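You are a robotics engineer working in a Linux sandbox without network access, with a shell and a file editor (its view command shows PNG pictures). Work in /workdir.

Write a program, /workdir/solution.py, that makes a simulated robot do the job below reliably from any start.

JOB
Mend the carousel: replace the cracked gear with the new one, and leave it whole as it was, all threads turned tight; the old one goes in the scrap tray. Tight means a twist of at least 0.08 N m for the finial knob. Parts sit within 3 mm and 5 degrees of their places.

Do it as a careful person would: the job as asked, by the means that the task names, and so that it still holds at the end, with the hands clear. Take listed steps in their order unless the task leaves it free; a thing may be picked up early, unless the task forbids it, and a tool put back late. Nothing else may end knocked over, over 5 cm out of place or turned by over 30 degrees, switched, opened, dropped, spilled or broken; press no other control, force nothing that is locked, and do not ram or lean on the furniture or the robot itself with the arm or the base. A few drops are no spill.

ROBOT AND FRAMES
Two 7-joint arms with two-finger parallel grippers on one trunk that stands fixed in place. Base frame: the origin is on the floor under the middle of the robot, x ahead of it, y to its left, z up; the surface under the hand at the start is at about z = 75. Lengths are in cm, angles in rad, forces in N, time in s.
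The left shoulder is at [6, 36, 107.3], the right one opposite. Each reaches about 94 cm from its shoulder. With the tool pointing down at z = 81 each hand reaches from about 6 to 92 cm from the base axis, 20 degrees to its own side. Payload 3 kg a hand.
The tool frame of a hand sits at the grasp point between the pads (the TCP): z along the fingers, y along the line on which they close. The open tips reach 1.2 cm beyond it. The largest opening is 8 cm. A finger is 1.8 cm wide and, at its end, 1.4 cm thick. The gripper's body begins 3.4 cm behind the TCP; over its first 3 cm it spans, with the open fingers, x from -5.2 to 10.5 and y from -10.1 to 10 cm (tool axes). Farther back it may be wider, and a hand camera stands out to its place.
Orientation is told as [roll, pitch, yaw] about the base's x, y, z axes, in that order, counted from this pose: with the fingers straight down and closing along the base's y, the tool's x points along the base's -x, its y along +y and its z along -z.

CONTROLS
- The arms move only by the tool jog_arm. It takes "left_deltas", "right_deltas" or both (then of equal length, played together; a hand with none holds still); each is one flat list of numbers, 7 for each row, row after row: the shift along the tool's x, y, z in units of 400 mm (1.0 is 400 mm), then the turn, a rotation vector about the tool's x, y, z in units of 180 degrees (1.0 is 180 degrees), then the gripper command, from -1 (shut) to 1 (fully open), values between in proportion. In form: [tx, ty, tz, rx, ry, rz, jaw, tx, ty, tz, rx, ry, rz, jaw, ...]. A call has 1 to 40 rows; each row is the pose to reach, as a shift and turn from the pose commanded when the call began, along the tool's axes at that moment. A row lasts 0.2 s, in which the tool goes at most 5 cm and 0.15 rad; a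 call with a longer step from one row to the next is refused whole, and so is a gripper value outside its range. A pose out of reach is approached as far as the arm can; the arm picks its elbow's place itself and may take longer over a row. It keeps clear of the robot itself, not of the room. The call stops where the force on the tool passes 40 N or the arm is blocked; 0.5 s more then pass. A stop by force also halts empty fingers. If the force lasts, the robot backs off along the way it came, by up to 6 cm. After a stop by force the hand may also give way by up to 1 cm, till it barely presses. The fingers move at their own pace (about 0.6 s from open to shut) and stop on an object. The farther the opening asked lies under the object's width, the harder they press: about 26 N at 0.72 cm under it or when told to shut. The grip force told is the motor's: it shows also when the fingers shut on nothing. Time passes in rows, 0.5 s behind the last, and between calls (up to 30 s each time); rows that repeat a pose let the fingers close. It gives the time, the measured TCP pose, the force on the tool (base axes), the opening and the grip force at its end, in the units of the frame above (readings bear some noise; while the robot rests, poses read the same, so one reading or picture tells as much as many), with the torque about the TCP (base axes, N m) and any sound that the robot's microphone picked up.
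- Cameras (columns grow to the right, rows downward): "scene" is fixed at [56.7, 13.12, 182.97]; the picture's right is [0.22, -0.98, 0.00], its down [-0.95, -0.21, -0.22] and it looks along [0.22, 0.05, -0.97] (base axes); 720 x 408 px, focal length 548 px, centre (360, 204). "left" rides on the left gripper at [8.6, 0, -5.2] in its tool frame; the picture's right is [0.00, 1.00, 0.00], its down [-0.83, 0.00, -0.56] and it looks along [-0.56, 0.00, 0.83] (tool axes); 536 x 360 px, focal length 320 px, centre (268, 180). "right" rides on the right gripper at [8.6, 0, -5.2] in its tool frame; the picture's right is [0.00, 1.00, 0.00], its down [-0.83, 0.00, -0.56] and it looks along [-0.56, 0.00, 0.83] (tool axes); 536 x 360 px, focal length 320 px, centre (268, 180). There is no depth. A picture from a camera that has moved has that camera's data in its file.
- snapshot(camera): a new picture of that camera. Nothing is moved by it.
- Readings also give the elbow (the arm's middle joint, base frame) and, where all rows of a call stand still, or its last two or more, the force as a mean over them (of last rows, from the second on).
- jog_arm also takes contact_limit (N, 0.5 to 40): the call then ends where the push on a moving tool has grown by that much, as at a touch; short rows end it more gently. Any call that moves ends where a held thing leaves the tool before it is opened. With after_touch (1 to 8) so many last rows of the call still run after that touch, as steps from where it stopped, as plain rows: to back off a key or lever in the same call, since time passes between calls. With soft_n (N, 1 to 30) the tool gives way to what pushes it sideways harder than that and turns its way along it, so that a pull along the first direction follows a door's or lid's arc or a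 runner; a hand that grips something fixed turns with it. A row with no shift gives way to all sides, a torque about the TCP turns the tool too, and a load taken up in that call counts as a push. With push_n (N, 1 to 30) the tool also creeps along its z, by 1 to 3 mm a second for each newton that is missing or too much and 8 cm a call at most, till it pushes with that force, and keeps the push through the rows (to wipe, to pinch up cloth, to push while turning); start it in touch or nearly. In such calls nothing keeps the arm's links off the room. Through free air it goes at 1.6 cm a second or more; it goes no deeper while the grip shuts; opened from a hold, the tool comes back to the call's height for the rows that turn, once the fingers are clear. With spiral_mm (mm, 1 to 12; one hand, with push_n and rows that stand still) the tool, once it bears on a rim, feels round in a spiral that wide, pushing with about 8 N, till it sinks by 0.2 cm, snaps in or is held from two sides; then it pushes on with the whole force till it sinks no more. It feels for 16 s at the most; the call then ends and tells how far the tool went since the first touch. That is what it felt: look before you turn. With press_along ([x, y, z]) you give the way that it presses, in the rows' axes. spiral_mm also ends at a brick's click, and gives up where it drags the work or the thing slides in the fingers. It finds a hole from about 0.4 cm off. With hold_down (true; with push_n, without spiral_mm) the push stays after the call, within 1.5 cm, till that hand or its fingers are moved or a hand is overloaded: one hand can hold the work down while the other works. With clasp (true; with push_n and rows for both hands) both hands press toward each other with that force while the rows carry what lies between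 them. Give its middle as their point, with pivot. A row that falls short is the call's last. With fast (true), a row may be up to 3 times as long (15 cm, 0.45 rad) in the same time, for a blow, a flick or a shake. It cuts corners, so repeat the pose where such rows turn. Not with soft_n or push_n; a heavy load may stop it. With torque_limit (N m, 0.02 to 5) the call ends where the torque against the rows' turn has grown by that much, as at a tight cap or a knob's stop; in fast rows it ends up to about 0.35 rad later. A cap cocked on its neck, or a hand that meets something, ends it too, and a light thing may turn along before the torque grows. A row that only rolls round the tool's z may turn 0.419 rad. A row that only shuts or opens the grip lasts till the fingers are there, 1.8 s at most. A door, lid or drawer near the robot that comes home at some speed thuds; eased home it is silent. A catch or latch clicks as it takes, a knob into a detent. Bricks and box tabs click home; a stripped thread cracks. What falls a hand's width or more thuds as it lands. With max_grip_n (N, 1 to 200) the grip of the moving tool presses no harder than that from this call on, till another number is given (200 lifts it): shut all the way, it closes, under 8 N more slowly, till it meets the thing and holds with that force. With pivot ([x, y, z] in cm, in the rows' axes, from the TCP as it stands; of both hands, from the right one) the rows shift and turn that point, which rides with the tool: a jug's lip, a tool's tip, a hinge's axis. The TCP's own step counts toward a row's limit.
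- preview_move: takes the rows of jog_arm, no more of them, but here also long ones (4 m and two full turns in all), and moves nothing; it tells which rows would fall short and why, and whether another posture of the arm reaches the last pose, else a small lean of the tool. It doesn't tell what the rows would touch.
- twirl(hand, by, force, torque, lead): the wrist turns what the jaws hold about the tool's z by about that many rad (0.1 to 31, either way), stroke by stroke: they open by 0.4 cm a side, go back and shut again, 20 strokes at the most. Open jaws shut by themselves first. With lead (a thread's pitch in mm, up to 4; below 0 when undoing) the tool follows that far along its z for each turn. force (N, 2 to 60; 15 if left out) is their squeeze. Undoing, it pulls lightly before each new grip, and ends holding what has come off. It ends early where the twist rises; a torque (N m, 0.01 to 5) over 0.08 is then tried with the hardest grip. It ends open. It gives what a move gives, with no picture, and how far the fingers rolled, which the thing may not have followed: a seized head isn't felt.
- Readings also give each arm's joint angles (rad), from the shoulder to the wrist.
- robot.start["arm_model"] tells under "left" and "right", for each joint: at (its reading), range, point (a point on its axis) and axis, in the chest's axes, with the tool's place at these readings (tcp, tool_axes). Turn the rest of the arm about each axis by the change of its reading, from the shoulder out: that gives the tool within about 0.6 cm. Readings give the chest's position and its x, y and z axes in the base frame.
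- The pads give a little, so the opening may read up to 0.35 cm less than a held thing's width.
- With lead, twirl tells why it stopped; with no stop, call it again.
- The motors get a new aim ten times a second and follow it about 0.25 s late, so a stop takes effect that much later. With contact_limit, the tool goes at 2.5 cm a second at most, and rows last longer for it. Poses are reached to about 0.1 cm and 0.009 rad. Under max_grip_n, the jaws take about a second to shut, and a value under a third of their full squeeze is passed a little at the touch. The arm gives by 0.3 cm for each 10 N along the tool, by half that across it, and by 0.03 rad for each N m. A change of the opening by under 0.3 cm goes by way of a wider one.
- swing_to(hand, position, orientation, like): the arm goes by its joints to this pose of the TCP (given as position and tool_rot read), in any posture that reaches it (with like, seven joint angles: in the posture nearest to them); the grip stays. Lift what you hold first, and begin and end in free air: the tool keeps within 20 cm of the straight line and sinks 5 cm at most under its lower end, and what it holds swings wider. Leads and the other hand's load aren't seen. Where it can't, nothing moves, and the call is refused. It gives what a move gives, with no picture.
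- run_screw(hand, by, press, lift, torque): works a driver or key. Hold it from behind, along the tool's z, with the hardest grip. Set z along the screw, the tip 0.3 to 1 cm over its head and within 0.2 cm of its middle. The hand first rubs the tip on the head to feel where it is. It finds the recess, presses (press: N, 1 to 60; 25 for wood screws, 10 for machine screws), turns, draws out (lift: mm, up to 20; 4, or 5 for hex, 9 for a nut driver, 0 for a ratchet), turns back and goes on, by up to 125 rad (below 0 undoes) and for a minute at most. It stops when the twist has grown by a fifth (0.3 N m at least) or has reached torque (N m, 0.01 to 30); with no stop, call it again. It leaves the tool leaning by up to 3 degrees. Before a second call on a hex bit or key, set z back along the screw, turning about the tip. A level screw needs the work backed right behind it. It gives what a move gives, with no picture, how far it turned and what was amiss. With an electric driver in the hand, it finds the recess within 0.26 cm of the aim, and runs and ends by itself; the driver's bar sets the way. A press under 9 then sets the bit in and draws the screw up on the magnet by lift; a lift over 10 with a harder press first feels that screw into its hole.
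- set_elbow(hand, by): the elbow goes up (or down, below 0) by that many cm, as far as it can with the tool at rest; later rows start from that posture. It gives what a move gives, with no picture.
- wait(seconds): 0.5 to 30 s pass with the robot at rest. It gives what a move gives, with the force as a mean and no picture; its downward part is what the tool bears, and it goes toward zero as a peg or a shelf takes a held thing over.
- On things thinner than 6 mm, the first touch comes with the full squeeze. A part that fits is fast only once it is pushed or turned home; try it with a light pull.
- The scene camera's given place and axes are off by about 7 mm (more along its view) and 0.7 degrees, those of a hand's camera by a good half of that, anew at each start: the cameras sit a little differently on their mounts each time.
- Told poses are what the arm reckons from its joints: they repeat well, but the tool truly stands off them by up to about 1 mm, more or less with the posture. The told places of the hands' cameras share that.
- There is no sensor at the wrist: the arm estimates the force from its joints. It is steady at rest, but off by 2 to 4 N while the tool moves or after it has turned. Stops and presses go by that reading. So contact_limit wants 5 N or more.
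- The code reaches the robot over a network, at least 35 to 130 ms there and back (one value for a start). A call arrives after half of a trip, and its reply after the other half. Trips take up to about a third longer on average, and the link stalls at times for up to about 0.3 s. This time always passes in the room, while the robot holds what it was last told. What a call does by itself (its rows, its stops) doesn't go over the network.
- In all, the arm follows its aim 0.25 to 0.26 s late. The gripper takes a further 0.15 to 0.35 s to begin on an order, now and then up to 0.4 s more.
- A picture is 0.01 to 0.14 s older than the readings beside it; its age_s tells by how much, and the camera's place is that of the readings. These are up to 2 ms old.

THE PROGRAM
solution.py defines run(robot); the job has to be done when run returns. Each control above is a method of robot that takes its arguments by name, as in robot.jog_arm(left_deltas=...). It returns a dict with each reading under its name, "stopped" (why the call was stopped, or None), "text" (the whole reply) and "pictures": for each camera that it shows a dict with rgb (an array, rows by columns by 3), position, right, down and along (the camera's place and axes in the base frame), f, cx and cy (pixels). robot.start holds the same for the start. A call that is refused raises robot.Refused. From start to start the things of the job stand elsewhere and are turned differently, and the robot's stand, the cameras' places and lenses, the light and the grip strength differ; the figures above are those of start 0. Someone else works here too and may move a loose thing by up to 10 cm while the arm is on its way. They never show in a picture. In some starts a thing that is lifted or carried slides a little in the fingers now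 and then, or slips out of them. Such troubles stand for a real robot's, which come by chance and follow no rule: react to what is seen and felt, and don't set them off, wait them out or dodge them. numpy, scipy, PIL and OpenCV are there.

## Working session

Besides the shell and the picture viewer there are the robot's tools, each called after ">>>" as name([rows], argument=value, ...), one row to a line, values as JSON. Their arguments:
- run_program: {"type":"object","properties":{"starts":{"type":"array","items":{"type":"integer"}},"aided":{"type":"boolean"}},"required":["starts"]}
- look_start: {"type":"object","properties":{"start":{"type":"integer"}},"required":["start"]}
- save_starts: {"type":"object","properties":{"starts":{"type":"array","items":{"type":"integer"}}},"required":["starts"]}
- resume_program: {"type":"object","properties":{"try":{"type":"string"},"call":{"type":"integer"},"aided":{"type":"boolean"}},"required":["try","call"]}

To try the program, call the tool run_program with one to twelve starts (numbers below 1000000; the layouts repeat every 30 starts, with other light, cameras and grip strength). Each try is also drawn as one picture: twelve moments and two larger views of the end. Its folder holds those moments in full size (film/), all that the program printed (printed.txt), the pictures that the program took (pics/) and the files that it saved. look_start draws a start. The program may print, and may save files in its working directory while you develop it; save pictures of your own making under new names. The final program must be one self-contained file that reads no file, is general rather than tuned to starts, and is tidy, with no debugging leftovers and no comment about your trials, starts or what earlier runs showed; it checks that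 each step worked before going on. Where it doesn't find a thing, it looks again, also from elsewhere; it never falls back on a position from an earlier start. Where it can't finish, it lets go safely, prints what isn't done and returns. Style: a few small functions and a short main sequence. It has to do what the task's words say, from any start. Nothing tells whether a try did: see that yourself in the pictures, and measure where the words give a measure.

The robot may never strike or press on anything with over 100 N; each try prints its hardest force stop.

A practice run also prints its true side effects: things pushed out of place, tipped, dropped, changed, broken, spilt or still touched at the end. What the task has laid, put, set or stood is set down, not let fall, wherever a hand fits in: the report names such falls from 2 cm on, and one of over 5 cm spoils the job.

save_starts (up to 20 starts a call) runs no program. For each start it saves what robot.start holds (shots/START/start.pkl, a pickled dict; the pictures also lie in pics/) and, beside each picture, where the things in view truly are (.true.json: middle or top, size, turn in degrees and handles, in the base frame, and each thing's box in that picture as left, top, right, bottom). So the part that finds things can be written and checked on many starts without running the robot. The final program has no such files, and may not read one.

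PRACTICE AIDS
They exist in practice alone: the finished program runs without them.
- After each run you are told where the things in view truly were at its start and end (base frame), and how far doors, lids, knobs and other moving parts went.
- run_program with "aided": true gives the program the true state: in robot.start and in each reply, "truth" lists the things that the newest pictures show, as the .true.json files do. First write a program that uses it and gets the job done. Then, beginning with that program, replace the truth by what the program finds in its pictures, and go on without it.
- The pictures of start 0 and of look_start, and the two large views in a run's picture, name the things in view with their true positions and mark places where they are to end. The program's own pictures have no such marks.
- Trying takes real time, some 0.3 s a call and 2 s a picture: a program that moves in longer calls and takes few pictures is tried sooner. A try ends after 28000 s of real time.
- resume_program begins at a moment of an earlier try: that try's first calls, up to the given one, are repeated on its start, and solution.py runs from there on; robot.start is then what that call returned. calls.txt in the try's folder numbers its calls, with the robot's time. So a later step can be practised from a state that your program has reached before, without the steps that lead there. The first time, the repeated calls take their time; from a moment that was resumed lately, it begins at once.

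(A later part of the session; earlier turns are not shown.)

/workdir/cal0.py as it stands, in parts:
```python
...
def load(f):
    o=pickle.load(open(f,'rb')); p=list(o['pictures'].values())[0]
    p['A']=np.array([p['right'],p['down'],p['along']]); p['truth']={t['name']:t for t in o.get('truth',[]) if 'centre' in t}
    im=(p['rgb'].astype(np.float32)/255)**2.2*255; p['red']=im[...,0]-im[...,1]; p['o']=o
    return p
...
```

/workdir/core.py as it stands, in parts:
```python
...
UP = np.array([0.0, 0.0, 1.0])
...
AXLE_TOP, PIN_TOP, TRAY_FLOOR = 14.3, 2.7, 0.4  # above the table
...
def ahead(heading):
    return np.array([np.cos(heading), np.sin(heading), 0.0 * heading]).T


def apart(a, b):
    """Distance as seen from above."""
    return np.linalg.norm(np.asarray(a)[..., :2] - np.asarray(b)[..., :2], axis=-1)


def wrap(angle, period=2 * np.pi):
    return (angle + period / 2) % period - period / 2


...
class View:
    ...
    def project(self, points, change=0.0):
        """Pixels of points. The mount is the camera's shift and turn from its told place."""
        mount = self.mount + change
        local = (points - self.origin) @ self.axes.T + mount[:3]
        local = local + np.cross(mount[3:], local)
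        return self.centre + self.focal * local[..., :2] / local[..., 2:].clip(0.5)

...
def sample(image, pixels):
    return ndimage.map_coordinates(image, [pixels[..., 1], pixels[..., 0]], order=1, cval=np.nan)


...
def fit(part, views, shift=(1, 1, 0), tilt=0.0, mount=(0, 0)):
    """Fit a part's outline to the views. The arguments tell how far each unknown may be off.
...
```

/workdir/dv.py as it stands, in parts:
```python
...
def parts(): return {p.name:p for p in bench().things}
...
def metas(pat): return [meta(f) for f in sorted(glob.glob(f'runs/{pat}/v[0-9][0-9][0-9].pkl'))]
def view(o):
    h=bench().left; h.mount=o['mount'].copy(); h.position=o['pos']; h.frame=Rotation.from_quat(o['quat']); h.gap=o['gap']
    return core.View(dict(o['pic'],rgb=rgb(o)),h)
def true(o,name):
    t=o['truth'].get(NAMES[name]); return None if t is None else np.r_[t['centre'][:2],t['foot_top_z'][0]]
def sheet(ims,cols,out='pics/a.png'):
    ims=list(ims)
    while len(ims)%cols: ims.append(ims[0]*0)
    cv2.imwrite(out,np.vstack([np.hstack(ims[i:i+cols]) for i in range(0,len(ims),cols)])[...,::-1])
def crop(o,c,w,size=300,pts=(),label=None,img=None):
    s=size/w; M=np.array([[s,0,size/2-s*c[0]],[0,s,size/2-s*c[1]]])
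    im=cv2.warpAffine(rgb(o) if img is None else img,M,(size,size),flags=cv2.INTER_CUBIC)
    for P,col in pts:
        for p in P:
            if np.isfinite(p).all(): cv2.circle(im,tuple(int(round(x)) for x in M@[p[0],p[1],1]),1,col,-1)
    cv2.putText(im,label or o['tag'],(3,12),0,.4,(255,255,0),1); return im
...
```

```bash
cd /workdir && cat dev.py dev_truth.py ed.py lg.sh dv.py t11.py t9.py
```

```text
# ================= development wrapper =================
import pickle as _pk, sys as _sys, time as _time, traceback as _tb
np.set_printoptions(suppress=True, precision=2, linewidth=200)
_NAMES={'base':'carousel base','cracked gear':'cracked gear','new gear':'new gear','green gear':'green gear','lid':'base lid','platform':'car platform','canopy':'striped canopy','finial':'finial knob','tray':'scrap tray'}
class _Dev:
    truth={}; n=0; t=0; bench=None; seen={}
def _who():
    f=_sys._getframe(2); out=[]; part=None
    while f and f.f_code.co_name not in ('run',):
        if f.f_code.co_name not in ('jog','<listcomp>','<genexpr>','call'): out.append(f.f_code.co_name)
        if part is None and isinstance(f.f_locals.get('part'),Part): part=f.f_locals['part']
        f=f.f_back
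    return '<'.join(out[:4]),part
def _true(part):
    for k,t in _Dev.truth.items():
        if k==_NAMES[part.name] or (part.name=='green gear' and 'gear' in k and k not in ('new gear','cracked gear')): return t
def _ts(part):
    t=part and _true(part)
    return f"{part.name} true {t['centre'][:2]} foot {t['foot_top_z'][0]} y{t['yaw']:.0f} t{t['tilt']}" if t else ''
class _Robot:
    def __init__(s,r): s.r=r; s.start=r.start; s.Refused=r.Refused
    def __getattr__(s,name):
        def call(**kw):
            who,part=_who(); _Dev.n+=1
            try: o=getattr(s.r,name)(**kw)
            except s.r.Refused as e: print(f'#{_Dev.n} REFUSED',who,e); raise
            if name=='snapshot':
                _Dev.truth={t['name']:t for t in o.get('truth',[]) if 'centre' in t}
                b=_Dev.bench; h=b.hand; pic=dict(o['pictures'][kw['camera']]); del pic['rgb']
                _pk.dump(dict(pic=pic,truth=_Dev.truth,who=who,part=part and part.name,side=kw['camera'],mount=h.mount.copy(),table=b.table,pos=h.position,quat=h.frame.as_quat(),gap=h.gap,
                    things={p.name:(None if p.position is None else p.position.copy(),p.yaw) for p in b.things},stack=[p.name for p in b.stack]),open(f'v{_Dev.n:03d}.pkl','wb'))
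                print(f'#{_Dev.n} snap {who} {_ts(part)} | {_ts(b.base)}')
            elif 'time' in o and name!='wait':
                side=kw.get('hand') or ('left' if 'left_deltas' in kw else 'right')
                extra=[x[:200] for x in o['text'].split('\n') if not x.startswith(('left_','right_','left joints','right joints','chest','time','stops so','stopped'))]
                print(f"#{_Dev.n} t{o['time']} {side[0]} {who} p{np.array(o[side+'_position'])} F{np.array(o[side+'_ft_force'])} gap {o[side+'_finger_gap']} g{o[side+'_grasp_force']} q{np.array(o[side+'_joint angles']).round(1)}",'STOP '+o['stopped'].split(';')[0][:150] if o['stopped'] else '',extra or '')
            return o
        return call
_fit=fit
def fit(part,views,*a,**k):
    r=_fit(part,views,*a,**k); t=_true(part)
    print('   fit',part.name,r[0][:3],'d',r[0][:3]-part.position,'ang',np.degrees(r[0][3:6]).round(1),'share %.2f'%r[2],*(['err',r[0][:2]-t['centre'][:2]] if t else []),*(['mount',r[1][:3],np.degrees(r[1][3:])] if r[1].any() else []))
    return r
_init=Bench.__init__
def _init2(s,*a): _init(s,*a); _Dev.bench=s
Bench.__init__=_init2
_run=run
def run(robot):
    try: _run(_Robot(robot))
    except Exception: print(_tb.format_exc())
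    print(' '*2500)
def spot(part,view):
    t=_true(part)
    return t and np.r_[t['centre'][:2],t['foot_top_z'][0]]
s=open('core.py').read()
def between(a,b,new):
    global s
    assert s.count(a)==1,(a,s.count(a)); i=s.index(a); j=s.index(b,i) if b else len(s); s=s[:i]+new+s[j:]; open('core.py','w').write(s)
def rep(a,b):
    global s
    assert s.count(a)==1,(a,s.count(a)); s=s.replace(a,b); open('core.py','w').write(s)
# usage: lg.sh dir [pattern]
sed 's/F\[[^]]*\]//; s/ q\[[^]]*\]//; s/view<//; s/^\(#[0-9]* t[0-9.]* .\) move</\1 /' runs/$1/printed.txt | tr -s ' ' | grep -E "${2:-.}" | cut -c1-${W:-200}
"""dev helpers: load logged views"""
import pickle, glob, os, re, sys, numpy as np, cv2, importlib
import core
from core import *
np.set_printoptions(suppress=True, precision=2, linewidth=200)
NAMES={'base':'carousel base','cracked gear':'cracked gear','new gear':'new gear','green gear':'green drive gear','lid':'base lid','platform':'car platform','canopy':'striped canopy','finial':'finial knob','tray':'scrap tray'}
class R:
    start=pickle.load(open('/workdir/shots/0/start.pkl','rb'))
def bench(): return core.Bench(R)
def parts(): return {p.name:p for p in bench().things}
def meta(f):
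    o=pickle.load(open(f,'rb')); o['f']=f; o['n']=int(re.search(r'v(\d+)\.pkl',f)[1]); o['dir']=os.path.dirname(f); o['tag']=o['dir'].replace('runs/','').replace('_start','_')+'#%d'%o['n']; return o
def rgb(o):
    k=sorted(glob.glob(o['dir']+'/v[0-9][0-9][0-9].pkl')).index(o['f'])
    fs=sorted((f for f in glob.glob(o['dir']+'/pics/*.png') if '/000_' not in f),key=lambda f:int(os.path.basename(f).split('_')[0]))
    return cv2.imread(fs[k])[...,::-1].copy()
def metas(pat): return [meta(f) for f in sorted(glob.glob(f'runs/{pat}/v[0-9][0-9][0-9].pkl'))]
def view(o):
    h=bench().left; h.mount=o['mount'].copy(); h.position=o['pos']; h.frame=Rotation.from_quat(o['quat']); h.gap=o['gap']
    return core.View(dict(o['pic'],rgb=rgb(o)),h)
def true(o,name):
    t=o['truth'].get(NAMES[name]); return None if t is None else np.r_[t['centre'][:2],t['foot_top_z'][0]]
def sheet(ims,cols,out='pics/a.png'):
    ims=list(ims)
    while len(ims)%cols: ims.append(ims[0]*0)
    cv2.imwrite(out,np.vstack([np.hstack(ims[i:i+cols]) for i in range(0,len(ims),cols)])[...,::-1])
def crop(o,c,w,size=300,pts=(),label=None,img=None):
    s=size/w; M=np.array([[s,0,size/2-s*c[0]],[0,s,size/2-s*c[1]]])
    im=cv2.warpAffine(rgb(o) if img is None else img,M,(size,size),flags=cv2.INTER_CUBIC)
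    for P,col in pts:
        for p in P:
            if np.isfinite(p).all(): cv2.circle(im,tuple(int(round(x)) for x in M@[p[0],p[1],1]),1,col,-1)
    cv2.putText(im,label or o['tag'],(3,12),0,.4,(255,255,0),1); return im
def whole(o,sc=.5,img=None,label=None):
    im=cv2.resize((rgb(o) if img is None else img),None,fx=sc,fy=sc,interpolation=cv2.INTER_AREA); cv2.putText(im,label or o['tag'],(3,12),0,.4,(255,255,0),1); return im
from dv import *
import collections,time
S=collections.defaultdict(list); P=parts(); bad=[]
for o in sum((metas(a) for a in sys.argv[1:]),[]):
    if 'look' not in o['who']: continue
    names=[o['part']] if 'locate' in o['who'] else ['canopy','new gear','tray'] if 'survey' in o['who'] and o['n']<16 else []
    v=view(o) if names else None
    for n,p in P.items():
        t=true(o,n); p.position=t if t is not None else o['things'][n][0]
    if 'locate' in o['who']: names+=[n for n in P if n not in o['stack'] and n!=o['part'] and true(o,n) is not None and apart(true(o,n),v.origin)<16]
    for n in names:
        p=P[n]; t=true(o,n)
        if t is None: p.position=np.array([0,0,84.4 if n=='canopy' else 75.])
        oth=[q for q in P.values() if q.position is not None and apart(q.position,p.position)>max(p.radius,q.radius)] if n!='canopy' or o['n']>16 else []
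        sc=spot(p,v,oth); near=apart(GRID,p.position)<max(2.5,p.radius); i=np.where(near,sc,-9).argmax()
        px=v.project(p.position+ring(p.radius,1)[:,:3]); vis=np.isfinite(sample(v.light[...,0],px)).mean()
        kind='survey' if o['n']<16 else 'centre' if n==o['part'] else 'side'
        r=[sc.flat[i] if vis>.9 else np.nan, apart(GRID.reshape(-1,2)[i],p.position) if vis>.9 and sc.flat[i]>.4 else np.nan, sc[~near].max()]
        S[n,kind].append(r)
        if r[0]<.55 or r[2]>.4: bad.append((o['tag'],n,np.round(r,2).tolist(),GRID.reshape(-1,2)[np.where(near,-9,sc).argmax()].tolist()))
for k in sorted(S):
    x=np.array(S[k]); print(*k,len(x),'score',np.nanpercentile(x[:,0],[0,10,50]),'err %.2f'%np.nanmax(x[:,1]),'false',np.percentile(x[:,2],[50,90,100]))
for b in bad[:40]: print(*b)
from dv import *
for d in sorted(glob.glob('runs/'+sys.argv[1])):
    print('==',d, ' '.join(l.strip() for l in open(d+'/printed.txt') if re.match('HOME|Trying|The car|Trace',l)).replace('HOME ',''))
    out=[];last=None
    for o in metas(d[5:]):
        b=o['truth'].get('carousel base'); f=o['truth'].get('finial knob')
        if b and ('screw' in o['who'] or last is None or abs(wrap(b['yaw']-last[0],360))>3 or apart(b['centre'],last[1])>.25):
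            last=b['yaw'],b['centre']; out.append(f"#{o['n']} {o['who'].split('<')[1]} b{b['centre'][:2]}{b['yaw']:.0f}"+(f" f{wrap(f['yaw']-b['yaw'],360):.0f} z{f['foot_top_z'][0]}" if f and 'screw' in o['who'] else ''))
    print(' | '.join(out))
```

```bash
cd /workdir && sed -n 314,416p core.py
```

```text
                break

    def level(self, height, **options):
        return self.move(np.r_[self.aim[0][:2], height], **options)

    def press(self, position, step=0.1):
        """Sink to a position until something is touched."""
        stopped = self.move(position, step=step, contact_limit=5)
        if stopped:
            self.aim = np.r_[position[:2], self.position[2]], tool_frame(*self.wanted)
        return stopped

    def touch(self, position):
        """Sink onto something that is expected to stop the hand at a position."""
        for _ in range(3):
            if not self.press(position - 0.35 * UP) or self.position[2] < position[2] + 0.15:
                break

    def unfold(self):
        """Swing to a pose high over the table, in the posture that leaves the joints most room."""
        self.wanted = FLAT, 0.0
        self.read(self.robot.swing_to(hand=self.side, position=[70, 34 * self.sign, SURVEY_Z],
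                                      orientation=[0, FLAT, np.pi], like=[0, 0.3, 0, 2.0, 0, 0.2, -np.pi]))

    def rise(self):
        if self.position[2] < LOOK_Z - 0.5:
            self.level(LOOK_Z, step=2.5)

    def travel(self, position, attitude, step=4.0):
        """Go to a pose above everything on the table."""
        self.rise()
        if self.move(position, attitude, step) == "out of reach":
            self.level(SURVEY_Z)
            self.unfold()
            if self.move(position, attitude, step) == "out of reach":
                raise Trouble("a place is out of the arm's reach")

    def rest(self):
        self.travel([56, 42 * self.sign, 116], self.attitude)

    def jaws(self, opening, force=200):
        self.opening, aim = opening, self.aim
        self.jog([np.zeros(6)] * 2, max_grip_n=force)
        self.aim = aim

    def roll(self, angle, advance=0.0):
        """Turn the upright hand clockwise while it sinks by advance."""
        shares = np.linspace(0, 1, int(abs(angle) / 0.4) + 2)[1:]
        position, frame = self.aim
        if self.jog(np.outer(shares, [0, 0, advance, 0, 0, angle])):
            raise Trouble("the wrist was stopped while turning")
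        self.aim = position - advance * UP, frame * Rotation.from_rotvec([0, 0, angle])
        self.wanted = 0.0, self.attitude[1]

    def twirl(self, angle, **options):
        """Turn a knob on its thread, stroke by stroke; returns why that ended early, if it did."""
        stopped = self.read(self.robot.twirl(hand=self.side, by=angle, lead=10 * PITCH * np.sign(angle), **options))
        self.opening = 0.0 if "still held" in stopped else self.gap
        self.wanted = 0.0, self.attitude[1]
        return stopped

    def view(self):
        aim = self.aim
        self.read(self.robot.wait(seconds=0.5))
        self.aim = aim
        return View(self.robot.snapshot(camera=self.side)["pictures"][self.side], self)

    def attitudes(self, place, lean):
        """Attitudes for work at a place. Unless the arm is stretched out, the wrist must stay bent."""
        least = -22.5 if self.slack(place, (lean, self.outward(place))) < 12 else 30
        turns = sorted(np.radians(np.arange(least, 121, 7.5)), key=lambda turn: abs(turn - 0.8))
        return [(lean, self.outward(place) + self.sign * turn) for turn in turns]

    def look(self, place, height=LOOK_Z):
        """A view from straight above a place, or from as near to that as the arm reaches."""
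        poses = [(np.r_[place[:2], height] - 4 * ahead(heading), (lean, heading))
                 for lean, heading in self.attitudes(np.r_[place[:2], height], FLAT)]
        position, attitude = max(poses, key=lambda pose: min(self.slack(*pose), 3))
        position -= max(0, 2 - self.slack(position, attitude)) * ahead(self.outward(position))
        self.rise()
        self.opening = 8.0
        self.travel(position, attitude)
        return self.view()


# ---------------------------------------------------------------- the job

class Bench:
    """The things on the table, and the steps that handle them."""

    def __init__(self, robot):
        self.left, self.right = Hand(robot, "left"), Hand(robot, "right")
        self.hand = self.left
        self.table = TABLE
        self.held = None  # underside of the part in the hand, in the tool frame
        self.pin = None  # the small gear's seat, from the base
        gear = np.vstack([ring(1.57, 0.6), ring(0.22, 1.8, hole=True)]), [(1.7, 0.7), (0.8, 1.8)]
        self.base = Part("base", BLUE, ring(5.8, 3.4, 3.4), [(5.8, 3.4), (0.3, AXLE_TOP)])
        self.old_gear = Part("cracked gear", LIGHT, *gear, 1.0, 2.05, 1.23, STEEP)
        self.new_gear = Part("new gear", LIGHT, *gear, 1.0, 2.05, 1.23, STEEP, PIN_TOP)
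        self.drive = Part("green gear", GREEN, np.vstack([ring(1.96, 0.6), ring(0.32, 2.55, hole=True)]),
                          [(2.0, 0.7), (0.9, 2.6)], 2.15, 2.65, 1.7)
        self.lid = Part("lid", YELLOW, ring(5.8, 1.0, 0.2), [(5.8, 1.0), (1.4, 2.0)], 2.6, 2.47, 2.72, FLAT, 3.9)
```

```bash
cd /workdir && cat dev_exp.py; cat tab.txt | head -40; ls runs | tail -30
```

```text
def _st(h,tag):
    o=h.robot.r.snapshot(camera='left'); T={t['name']:t for t in o['truth'] if 'centre' in t}; b=T['carousel base']; f=T['finial knob']
    print('EXP',tag,'base',b['centre'][:2],b['yaw'],'tilt',b['tilt'],'f',round(wrap(f['yaw']-b['yaw'],360)),'hand',h.position)
def _tz(h):
    o=h.robot.r.wait(seconds=0.6); return np.r_[o['left_ft_force'],o['left_ft_torque'][2]*100]
def _nip(h,ang,press,force=200):
    a=_tz(h); h.jaws(0,force); h.roll(0,press); b=_tz(h); h.roll(ang); c=_tz(h); h.jaws(3.4); d=_tz(h); h.roll(0,-press)
    _st(h,f'nip {ang} {press} open{a} held{b} turned{c} opened{d}')
def _run(robot):
    b=Bench(robot); h=b.hand; h.opening=3.4; h.wanted=0.,h.attitude[1]
    _st(h,'start')
    print('EXP',h.twirl(20,torque=0.05,force=12)); _st(h,'twirl')
    for f,p in ((12,.15),(12,.15),(12,.15),(18,.2),(18,.2),(26,.3),(26,.3),(200,.5),(200,.5),(200,.8),(200,.8)): _nip(h,.2,p,f)
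0 L [56.54, 36.97, 110.14] R [63.78, -16.93, 106.19] cam [ 56.7   13.12 182.97] 547.8 320.0 [-0.01, -0.01, 107.3]
      carousel base [75.5, 21.3, 82.2] [11.6, 11.6, 14.3] -57.0 [75.0, 89.3]
      base lid [75.5, 21.3, 78.6] [11.6, 11.6, 2.0] -57.0 [77.6, 79.6]
      car platform [75.5, 21.3, 82.8] [12.0, 12.0, 6.1] -57.0 [79.7, 85.8]
      striped canopy [75.5, 21.3, 86.5] [12.4, 12.4, 4.2] -57.0 [84.4, 88.6]
      new gear [70.8, 35.1, 75.9] [3.1, 3.1, 1.8] -169.0 [75.0, 76.8]
      finial knob [75.5, 21.3, 89.8] [2.4, 2.4, 2.1] -57.0 [88.7, 90.8]
      scrap tray [81.7, -6.0, 76.5] [13.0, 10.0, 3.0] -65.0 [75.0, 78.0]
1 L [48.29, 33.63, 110.96] R [51.56, -11.5, 112.23] cam [ 55.69 127.19 168.87] 560.5 320.0 [0.0, -0.0, 107.32]
      carousel base [84.8, 22.1, 82.2] [11.6, 11.6, 14.3] -122.0 [75.0, 89.3]
      base lid [84.8, 22.1, 78.6] [11.6, 11.6, 2.0] -122.0 [77.6, 79.6]
      car platform [84.8, 22.1, 82.8] [12.0, 12.0, 6.1] -122.0 [79.7, 85.8]
      striped canopy [84.8, 22.1, 86.5] [12.4, 12.4, 4.2] -122.0 [84.4, 88.6]
      new gear [71.6, 44.0, 75.9] [3.1, 3.1, 1.8] -139.0 [75.0, 76.8]
      finial knob [84.8, 22.1, 89.8] [2.4, 2.4, 2.1] -122.0 [88.7, 90.8]
2 L [60.52, 22.18, 106.13] R [54.16, -23.25, 112.89] cam [ 18.57 -63.03 108.82] 540.2 320.0 [0.0, -0.01, 107.29]
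      carousel base [69.0, 5.4, 82.2] [11.6, 11.6, 14.3] -135.0 [75.0, 89.3]
      base lid [69.0, 5.4, 78.6] [11.6, 11.6, 2.0] -135.0 [77.6, 79.6]
      car platform [69.0, 5.4, 82.8] [12.0, 12.0, 6.1] -135.0 [79.7, 85.8]
      striped canopy [69.0, 5.4, 86.5] [12.4, 12.4, 4.2] -135.0 [84.4, 88.6]
      new gear [81.1, 4.2, 75.9] [3.1, 3.1, 1.8] -137.0 [75.0, 76.8]
      finial knob [69.0, 5.4, 89.8] [2.4, 2.4, 2.1] -135.0 [88.7, 90.8]
      leaflet [97.3, 21.9, 88.3] [42.0, 19.3, 26.5] -92.0 [75.0, 101.5]
      scrap tray [73.8, -14.6, 76.5] [13.0, 10.0, 3.0] -82.0 [75.0, 78.0]
3 L [53.92, 31.31, 111.24] R [56.22, -24.95, 110.33] cam [ 45.8   98.11 174.68] 560.5 320.0 [0.01, 0.01, 107.3]
      carousel base [78.9, 9.5, 82.2] [11.6, 11.6, 14.3] -71.0 [75.0, 89.3]
      base lid [78.9, 9.5, 78.6] [11.6, 11.6, 2.0] -71.0 [77.6, 79.6]
      car platform [78.9, 9.5, 82.8] [12.0, 12.0, 6.1] -71.0 [79.7, 85.8]
      striped canopy [78.9, 9.5, 86.5] [12.4, 12.4, 4.2] -71.0 [84.4, 88.6]
      new gear [84.3, 31.1, 75.9] [3.1, 3.1, 1.8] -112.0 [75.0, 76.8]
      finial knob [78.9, 9.5, 89.8] [2.4, 2.4, 2.1] -71.0 [88.7, 90.8]
4 L [41.16, 34.36, 113.62] R [64.89, -17.81, 106.37] cam [ 54.01  86.76 159.01] 560.5 320.0 [0.01, -0.01, 107.31]
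      carousel base [83.5, 19.8, 82.2] [11.6, 11.6, 14.3] -138.0 [75.0, 89.3]
      base lid [83.5, 19.8, 78.6] [11.6, 11.6, 2.0] -138.0 [77.6, 79.6]
      car platform [83.5, 19.8, 82.8] [12.0, 12.0, 6.1] -138.0 [79.7, 85.8]
      striped canopy [83.5, 19.8, 86.5] [12.4, 12.4, 4.2] -138.0 [84.4, 88.6]
      new gear [85.2, 37.2, 75.9] [3.1, 3.1, 1.8] -119.0 [75.0, 76.8]
      finial knob [83.5, 19.8, 89.8] [2.4, 2.4, 2.1] -138.0 [88.7, 90.8]
      scrap tray [70.4, -6.0, 76.5] [13.0, 10.0, 3.0] -118.0 [75.0, 78.0]
5 L [54.53, 42.98, 113.66] R [49.91, -12.4, 110.7] cam [ 11.23 -83.29 119.21] 560.5 320.0 [-0.02, -0.0, 107.28]
022_start19
023_start0
023_start19
023_start27
024_start0
024_start1
024_start15
024_start19
024_start2
024_start27
024_start29
024_start8
025_start0
025_start1
025_start2
025_start3
025_start4
025_start5
025_start6
025_start7
025_start8
025_start9
026_start12
026_start14
026_start19
026_start2
026_start23
026_start3
027_start3
028_start3
```

```bash
cd /workdir && ls runs/026_start3 | grep -v '^v' ; cat runs/028_start3/printed.txt | grep EXP | cut -c1-260; echo; cat runs/027_start3/printed.txt | grep EXP | cut -c1-260
```

```text
calls.txt
film
film.png
pics
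printed.txt
solution.py
EXP start base [79.3, 9.0] -72.0 tilt 0 f -180 hand [79.47  8.88 90.29]
EXP the twist at the wrist rose to the torque asked for
EXP twirl base [79.3, 8.9] -72.0 tilt 0 f -17 hand [79.29  8.86 90.1 ]
EXP nip 0.2 0.15 open[ 0.6  2.7  2.7 24. ] held[ 0.5  2.8  5.4 24. ] turned[-0.3  2.1  2.8 30. ] opened[ 1.2  0.6  0.2 31. ] base [79.3, 8.9] -72.0 tilt 0 f -28 hand [79.27  8.83 90.04]
EXP nip 0.2 0.15 open[ 1.2  0.4  0.7 22. ] held[ 1.   0.5  3.3 22. ] turned[ 0.1  2.2  4.  23. ] opened[-0.7  2.4  1.4 20. ] base [79.3, 8.9] -72.0 tilt 0 f -28 hand [79.26  8.84 90.12]
EXP nip 0.2 0.15 open[ 0.6  2.4  1.4 17. ] held[ 0.3  2.7  4.3 17. ] turned[-1.   2.8  6.1 35. ] opened[ 0.7  2.   1.4 29. ] base [79.3, 8.9] -72.0 tilt 0 f -33 hand [79.24  8.86 90.09]
EXP nip 0.2 0.2 open[ 0.3  2.2  1.4 28. ] held[-0.6  2.7  4.7 31. ] turned[-0.4  1.3  5.3 38. ] opened[ 1.2  2.9  2.5 17. ] base [79.3, 9.0] -72.0 tilt 0 f -38 hand [79.29  8.9  90.11]
EXP nip 0.2 0.2 open[ 1.3  2.9  1.9 14. ] held[-1.3  4.5  5.2 15. ] turned[-3.3  1.3  4.8 10. ] opened[-0.8  2.5  1.6 -1. ] base [79.3, 8.9] -78.0 tilt 0 f -38 hand [79.31  8.85 90.06]
EXP nip 0.2 0.3 open[-1.4  2.1  0.8  3. ] held[-4.1  2.7  5.5 -5. ] turned[-3.5  3.6  6.7 -1. ] opened[0.6 3.2 2.7 2. ] base [79.3, 9.0] -81.0 tilt 0 f -37 hand [79.3   8.87 90.06]
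EXP nip 0.2 0.3 open[ 0.6  3.   1.8 -9. ] held[-1.1  3.3  6.2 -5. ] turned[-1.1  3.2  6.7 32. ] opened[ 2.1  3.6  2.1 16. ] base [79.4, 9.0] -88.0 tilt 0 f -38 hand [79.3   8.91 90.07]
EXP nip 0.2 0.5 open[ 1.4  3.1  2.8 12. ] held[-1.3  4.3 10.4  7. ] turned[ 0.9  0.9  9.4 24. ] opened[1.4 1.  1.6 7. ] base [79.4, 8.9] -98.0 tilt 0 f -37 hand [79.26  8.87 90.07]
EXP nip 0.2 0.5 open[ 1.5  2.   1.4 11. ] held[-0.1  1.8  8.5 -1. ] turned[-1.1  2.   9.1 41. ] opened[ 0.2  1.7  1.5 30. ] base [79.5, 9.0] -106.0 tilt 0 f -37 hand [79.31  8.86 90.07]
EXP nip 0.2 0.8 open[ 0.7  2.1  1.4 33. ] held[-4.6  4.7 13.4 39. ] turned[-0.5  2.1 13.7 28. ] opened[0.5 2.2 2.5 4. ] base [79.6, 8.9] -113.0 tilt 0 f -38 hand [79.3   8.88 90.07]
EXP nip 0.2 0.8 open[ 0.1  2.4  1.7 10. ] held[-6.3  2.4 15.  -3. ] turned[-0.3  4.5 14.  35. ] opened[1.  3.4 2.2 3. ] base [79.8, 9.0] -122.0 tilt 0 f -38 hand [79.27  8.86 90.06]

EXP start base [79.3, 9.0] -72.0 tilt 0 f -180 hand [79.47  8.88 90.29]
EXP the twist at the wrist rose to the torque asked for
EXP twirl base [79.3, 8.9] -72.0 tilt 0 f -17 hand [79.29  8.86 90.1 ]
EXP nip 0.25 0.2 open[ 0.8  2.8  2.8 24. ] held[-0.5  3.2  6.2 25. ] turned[-1.9  3.4  4.2 29. ] opened[-1.1  3.7  2.  21. ] base [79.3, 8.9] -72.0 tilt 0 f -31 hand [79.28  8.84 90.1 ]
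EXP nip 0.25 0.2 open[ 0.1  3.3  1.8 13. ] held[-1.1  3.9  4.7 11. ] turned[-0.6  1.2  4.7 41. ] opened[-0.3  1.4  2.3 33. ] base [79.3, 8.9] -79.0 tilt 0 f -37 hand [79.31  8.81 90.08]
EXP nip 0.25 0.2 open[-1.5  1.9  1.3 29. ] held[-2.2  2.5  4.6 30. ] turned[ 0.   2.   6.3 38. ] opened[ 1.1  0.9  1.8 26. ] base [79.3, 9.0] -92.0 tilt 0 f -37 hand [79.27  8.88 90.05]
EXP nip 0.25 0.2 open[ 1.2  1.2  1.9 26. ] held[-0.1  2.   5.  24. ] turned[-1.   2.3  6.2 28. ] opened[ 0.1  2.1  2.8 25. ] base [79.3, 8.9] -105.0 tilt 0 f -37 hand [79.26  8.79 90.1 ]
EXP nip 0.25 0.2 open[ 0.3  1.2  3.  18. ] held[-0.4  1.9  6.3 15. ] turned[-0.7 -0.3  4.6 19. ] opened[-0.2  1.1  0.9  8. ] base [79.3, 8.8] -118.0 tilt 0 f -37 hand [79.29  8.88 90.06]
EXP the twist at the wrist rose to the torque asked for
EXP twirl base [79.3, 8.8] -123.0 tilt 0 f -33 hand [79.3   8.83 90.05]
```

View /workdir/start0/pics/000_scene.png

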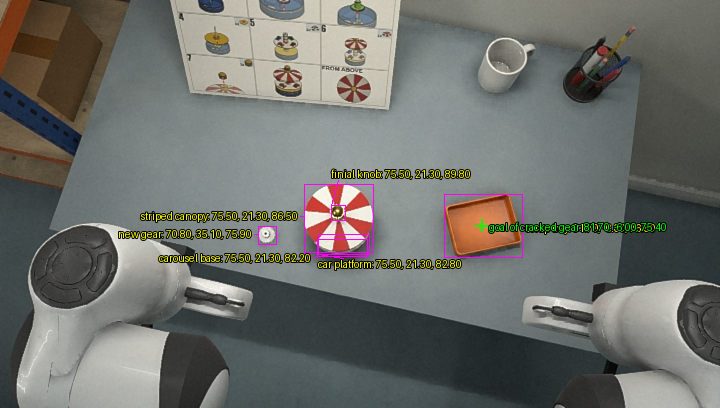

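```bash
cd /workdir && cat > t12.py <<'E'
from dv import *
for d in sorted(glob.glob('runs/'+sys.argv[1])):
    ms=metas(d[5:]); first={}; last={}
    for o in ms:
        b=o['truth'].get('carousel base')
        if not b: continue
        for n,t in o['truth'].items():
            if apart(t['centre'],b['centre'])<4:
                r=(round(wrap(t['yaw']-b['yaw']*(n!='carousel base'),360)),t['tilt'],t['foot_top_z'][0])
                first.setdefault(n,r); last[n]=r
    print(d,' | '.join(f"{n.split()[-1]} {first[n][0]}>{last[n][0]} t{last[n][1]} z{last[n][2]}" for n in first))
E
python3 t12.py '026_*'; python3 -c "
from dv import *
o=metas('026_start3')[-1]
for t in o['truth'].values(): print(t)
import json
for t in json.load(open(glob.glob('shots/0/pics/*scene.true.json')[0])): print(t)
"; ls pics | head -50
```

```text
runs/026_start12 base -67>-65 t0 z75.0 | lid 0>0 t0 z77.6 | platform 0>1 t0 z79.7 | canopy 0>0 t0 z84.4 | knob 0>-22 t0 z88.7 | gear -1>-2 t0 z77.2 | gear 0>0 t0 z76.0 | gear -125>-124 t0 z76.0
runs/026_start14 base -48>-54 t0 z75.0 | lid 0>0 t0 z77.6 | platform 0>0 t0 z79.7 | canopy 0>0 t0 z84.4 | knob 0>-25 t0 z88.7 | gear 0>-1 t0 z77.2 | gear 0>0 t0 z76.0 | gear -68>-69 t0 z76.0
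runs/026_start19 base -109>-108 t0 z75.0 | lid 0>0 t0 z77.6 | platform 0>1 t0 z79.7 | canopy 0>9 t0 z84.4 | knob 0>-34 t0 z88.7 | gear 0>1 t0 z77.2 | gear 0>0 t0 z76.0 | gear -92>-91 t0 z76.0
runs/026_start2 base -135>-128 t0 z75.0 | lid 0>-1 t0 z77.6 | platform 0>-1 t0 z79.7 | canopy 0>-1 t0 z84.4 | knob 0>-40 t0 z88.7 | gear 0>-2 t0 z77.2 | gear 0>0 t0 z76.0 | gear 82>82 t0 z76.0
runs/026_start23 base -180>167 t0 z75.0 | lid 0>-2 t0 z77.6 | platform 0>-3 t0 z79.7 | canopy 0>-4 t0 z84.4 | knob 0>-24 t0 z88.7 | gear 0>57 t0 z77.2 | gear 0>1 t0 z76.0 | gear -120>-121 t0 z76.0
runs/026_start3 base -71>-119 t0 z75.0 | lid 0>-2 t0 z77.6 | platform 0>-5 t0 z79.7 | canopy 0>-2 t0 z84.4 | knob 0>-33 t0 z88.7 | gear -1>-3 t0 z77.2 | gear 0>1 t0 z76.0 | gear -88>-89 t0 z76.0
{'name': 'carousel base', 'centre': [79.3, 9.2, 82.2], 'size': [11.6, 11.6, 14.3], 'yaw': -119.0, 'tilt': 0, 'foot_top_z': [75.0, 89.3]}
{'name': 'base lid', 'centre': [79.4, 9.1, 78.6], 'size': [11.6, 11.6, 2.0], 'yaw': -121.0, 'tilt': 0, 'foot_top_z': [77.6, 79.6]}
{'name': 'car platform', 'centre': [79.3, 9.1, 82.8], 'size': [12.0, 12.0, 6.1], 'yaw': -124.0, 'tilt': 0, 'foot_top_z': [79.7, 85.8]}
{'name': 'striped canopy', 'centre': [79.3, 9.1, 86.5], 'size': [12.4, 12.4, 4.2], 'yaw': -121.0, 'tilt': 0, 'foot_top_z': [84.4, 88.6]}
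{'name': 'new gear', 'centre': [76.7, 8.4, 76.9], 'size': [3.1, 3.1, 1.8], 'yaw': 152.0, 'tilt': 0, 'foot_top_z': [76.0, 77.8]}
{'name': 'finial knob', 'centre': [79.3, 9.2, 89.8], 'size': [2.4, 2.4, 2.1], 'yaw': -152.0, 'tilt': 0, 'foot_top_z': [88.7, 90.8]}
{'name': 'cracked gear', 'centre': [85.5, -20.1, 76.3], 'size': [3.1, 3.1, 1.8], 'yaw': -123.0, 'tilt': 0, 'foot_top_z': [75.4, 77.2]}
{'name': 'scrap tray', 'centre': [85.7, -20.1, 76.5], 'size': [13.0, 10.0, 3.0], 'yaw': -55.0, 'tilt': 0, 'foot_top_z': [75.0, 78.0]}
{'name': 'leaflet', 'centre': [103.0, 25.8, 88.3], 'size': [42.0, 19.3, 26.5], 'yaw': -100.0, 'tilt': 0, 'foot_top_z': [75.0, 101.5]}
time_s
things
a.png
b.png
m0.png
m1.png
m2.png
```

```bash
cd /workdir && python3 - <<'E'
import json,glob,cv2,numpy as np
best=[]
for f in glob.glob('shots/*/pics/*.true.json'):
    for t in json.load(open(f))['things']:
        if t['name']=='leaflet':
            k=[k for k in t if 'box' in k][0]; b=t[k]; best.append(((b[2]-b[0])*(b[3]-b[1]),f,b))
best.sort(reverse=True)
for b in best[:12]: print(b)
print(json.dumps(json.load(open('shots/0/pics/000_scene.true.json')))[:2500])
E
```

```text
(34932, 'shots/2/pics/000_left.true.json', [122, 237, 406, 360])
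(31816, 'shots/2/pics/000_scene.true.json', [351, 129, 545, 293])
(19320, 'shots/2/pics/000_right.true.json', [375, 240, 536, 360])
{"time_s": 0.0, "things": [{"name": "carousel base", "centre": [75.5, 21.3, 82.2], "size": [11.6, 11.6, 14.3], "yaw": -57.0, "tilt": 0, "foot_top_z": [75.0, 89.3], "box": [317, 239, 367, 256]}, {"name": "base lid", "centre": [75.5, 21.3, 78.6], "size": [11.6, 11.6, 2.0], "yaw": -57.0, "tilt": 0, "foot_top_z": [77.6, 79.6]}, {"name": "car platform", "centre": [75.5, 21.3, 82.8], "size": [12.0, 12.0, 6.1], "yaw": -57.0, "tilt": 0, "foot_top_z": [79.7, 85.8], "box": [318, 234, 369, 254]}, {"name": "striped canopy", "centre": [75.5, 21.3, 86.5], "size": [12.4, 12.4, 4.2], "yaw": -57.0, "tilt": 0, "foot_top_z": [84.4, 88.6], "box": [304, 184, 373, 252]}, {"name": "new gear", "centre": [70.8, 35.1, 75.9], "size": [3.1, 3.1, 1.8], "yaw": -169.0, "tilt": 0, "foot_top_z": [75.0, 76.8], "box": [258, 226, 276, 244]}, {"name": "finial knob", "centre": [75.5, 21.3, 89.8], "size": [2.4, 2.4, 2.1], "yaw": -57.0, "tilt": 0, "foot_top_z": [88.7, 90.8], "box": [331, 205, 345, 220]}, {"name": "scrap tray", "top": [81.7, -6.0, 75.4], "size": [12.0, 9.0], "yaw": -65.0}, {"name": "scrap tray", "centre": [81.7, -6.0, 76.5], "size": [13.0, 10.0, 3.0], "yaw": -65.0, "tilt": 0, "foot_top_z": [75.0, 78.0], "box": [444, 194, 522, 257]}]}
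```

```bash
cd /workdir && python3 - <<'E'
from dv import *
best=[]
for o in metas('02[456]_*'):
    t=o['truth'].get('leaflet')
    if t: best.append(o)
print(len(best),[o['tag'] for o in best][:30])
im=cv2.imread('shots/2/pics/000_scene.png')[120:300,340:560]
cv2.imwrite('pics/a.png',cv2.resize(im,None,fx=4.5,fy=4.5,interpolation=cv2.INTER_CUBIC))
E
ls runs | head -20
```

```text
747 ['024_0#20', '024_0#23', '024_0#26', '024_0#29', '024_0#32', '024_0#36', '024_0#40', '024_0#49', '024_0#56', '024_0#63', '024_0#70', '024_0#77', '024_0#84', '024_0#91', '024_0#97', '024_0#100', '024_0#106', '024_0#110', '024_0#116', '024_0#119', '024_0#125', '024_0#129', '024_0#135', '024_0#138', '024_0#144', '024_0#148', '024_0#163', '024_0#167', '024_0#173', '024_0#176']
003_start0
004_start0
005_start0
006_start0
007_start0
008_start0
009_start0
010_start0
011_start0
012_start0
013_start0
014_start0
015_start0
016_start0
017_start1
017_start12
017_start14
017_start15
017_start19
017_start2
```

View /workdir/pics/a.png

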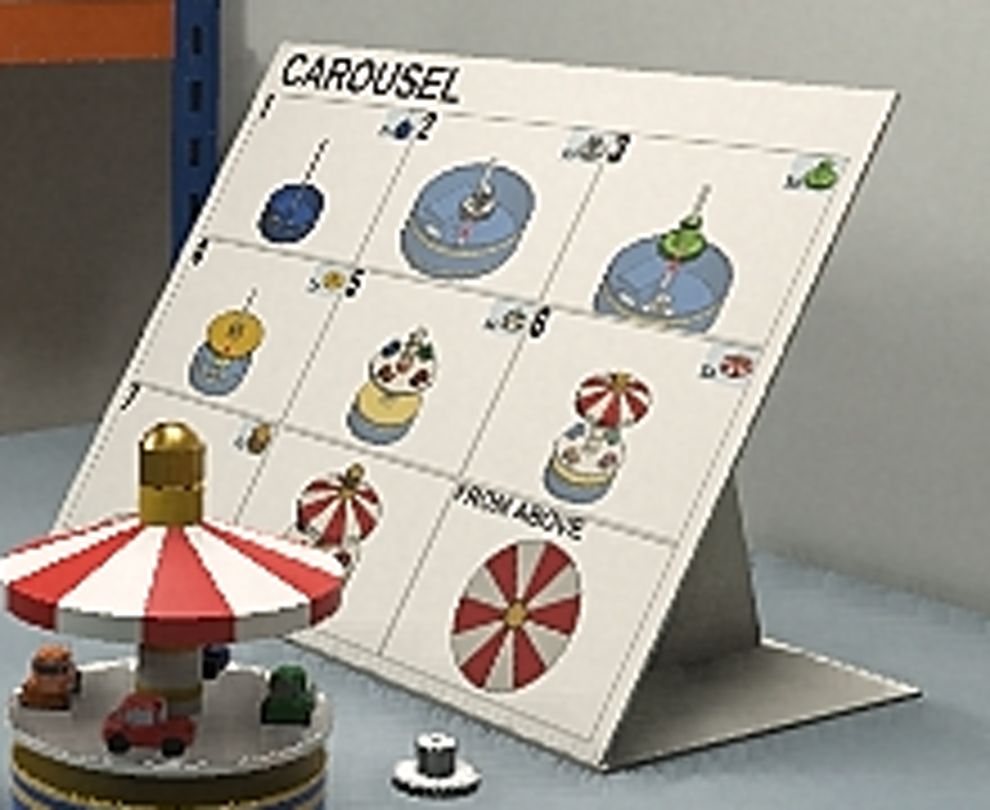

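```bash
cd /workdir && cat > t13.py <<'E'
from dv import *
P=parts(); ims=[]
def pin_yaw(base,view):
    angles=np.linspace(0,2*np.pi,360,endpoint=False)
    light=sample(view.light[...,0],view.project(base.position+PIN_TOP*UP+2.7*ahead(angles)))
    bright=(light-(np.nanmax(light)+np.nanmedian(light))/2).clip(0)
    return np.angle(np.nansum(bright*np.exp(1j*angles))),np.nanmax(light),np.nanmedian(light),(bright>0).sum(),np.isnan(light).sum()
for o in metas('02[346]_*'):
    if o['part']=='base' and 'locate' in o['who']:
        b=P['base']; b.position=true(o,'base'); b.position[2]=o['table']; v=view(o); b.position=fit(b,[v])[0][:3]
        y,*r=pin_yaw(b,v); ty=o['truth']['carousel base']['yaw']-45
        print(o['tag'],o['stack'],'err deg %.1f'%wrap(np.degrees(y)-ty,360),np.round(r,2))
        if len(o['stack'])==1: ims.append(crop(o,v.project(b.position+2.7*UP),150,300,[(v.project(b.position+2.7*UP+2.7*ahead(np.array([y]))),(255,0,0))]))
sheet(ims[:12],4)
E
python3 t13.py
```

```text
023_0#128 ['base', 'cracked gear'] err deg -2.1 [ 0.93  0.28 26.    0.  ]
023_0#153 ['base'] err deg -1.6 [0.97 0.27 8.   0.  ]
023_27#129 ['base', 'cracked gear'] err deg -3.3 [ 1.    0.27 34.    0.  ]
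023_27#154 ['base'] err deg -1.4 [1.   0.26 8.   0.  ]
024_0#185 ['base', 'cracked gear'] err deg 0.3 [ 1.    0.31 21.    0.  ]
024_0#219 ['base'] err deg -0.9 [1.  0.3 7.  0. ]
024_15#185 ['base', 'cracked gear'] err deg -0.8 [ 1.    0.37 55.    0.  ]
024_15#219 ['base'] err deg -1.8 [0.93 0.32 8.   0.  ]
024_15#250 ['base', 'new gear'] err deg 2.5 [ 1.    0.35 63.    0.  ]
024_19#187 ['base', 'cracked gear'] err deg -5.7 [ 1.    0.38 41.    0.  ]
024_2#185 ['base', 'cracked gear'] err deg -1.5 [ 0.75  0.19 23.    0.  ]
024_27#185 ['base', 'cracked gear'] err deg -2.0 [ 1.    0.32 37.    0.  ]
024_27#219 ['base'] err deg -1.5 [0.99 0.22 8.   0.  ]
024_27#247 ['base', 'new gear'] err deg 1.7 [ 1.    0.32 52.    0.  ]
024_27#279 ['base', 'new gear', 'green gear'] err deg -0.2 [ 0.92  0.24 39.    0.  ]
024_29#185 ['base', 'cracked gear'] err deg -0.0 [ 1.    0.23 21.    0.  ]
024_29#219 ['base'] err deg -1.0 [1.   0.27 7.   0.  ]
024_29#247 ['base', 'new gear'] err deg -0.3 [ 1.    0.28 37.    0.  ]
024_8#187 ['base', 'cracked gear'] err deg -7.2 [ 1.    0.33 43.    0.  ]
026_12#160 ['base', 'cracked gear'] err deg -0.1 [0.89 0.2  7.   0.  ]
026_12#184 ['base'] err deg -0.4 [0.96 0.23 8.   0.  ]
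026_12#214 ['base', 'new gear'] err deg 0.0 [ 0.96  0.23 24.    0.  ]
026_12#244 ['base', 'new gear', 'green gear'] err deg -0.5 [ 1.    0.24 20.    0.  ]
026_14#158 ['base', 'cracked gear'] err deg -1.5 [ 1.    0.41 48.    0.  ]
026_14#182 ['base'] err deg -0.5 [1.  0.3 7.  0. ]
026_14#209 ['base', 'new gear'] err deg 1.3 [ 1.   0.4 53.   0. ]
026_14#238 ['base', 'new gear', 'green gear'] err deg 1.7 [ 1.    0.33 41.    0.  ]
026_19#160 ['base', 'cracked gear'] err deg 1.0 [ 1.    0.35 31.    0.  ]
026_19#184 ['base'] err deg -0.2 [1.   0.36 8.   0.  ]
026_19#239 ['base', 'new gear'] err deg 1.6 [ 1.    0.42 55.    0.  ]
026_19#270 ['base', 'new gear', 'green gear'] err deg 0.6 [ 0.98  0.31 24.    0.  ]
026_2#158 ['base', 'cracked gear'] err deg 2.4 [ 0.66  0.18 20.    0.  ]
026_2#182 ['base'] err deg 0.8 [0.72 0.18 6.   0.  ]
026_2#223 ['base', 'new gear'] err deg -1.0 [ 0.68  0.19 33.    0.  ]
026_2#252 ['base', 'new gear', 'green gear'] err deg -0.1 [ 0.77  0.22 27.    0.  ]
026_23#172 ['base', 'cracked gear'] err deg 1.0 [ 1.    0.37 26.    0.  ]
026_23#196 ['base'] err deg 1.5 [1.   0.27 6.   0.  ]
026_23#227 ['base', 'new gear'] err deg 2.8 [ 1.    0.37 40.    0.  ]
026_23#259 ['base', 'new gear', 'green gear'] err deg 1.8 [ 0.99  0.33 23.    0.  ]
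026_3#162 ['base', 'cracked gear'] err deg 1.3 [ 1.    0.17 20.    0.  ]
026_3#199 ['base'] err deg -0.9 [1.   0.18 7.   0.  ]
026_3#226 ['base', 'new gear'] err deg -1.5 [ 1.   0.2 34.   0. ]
026_3#256 ['base', 'new gear', 'green gear'] err deg 0.1 [ 1.    0.19 24.    0.  ]
```

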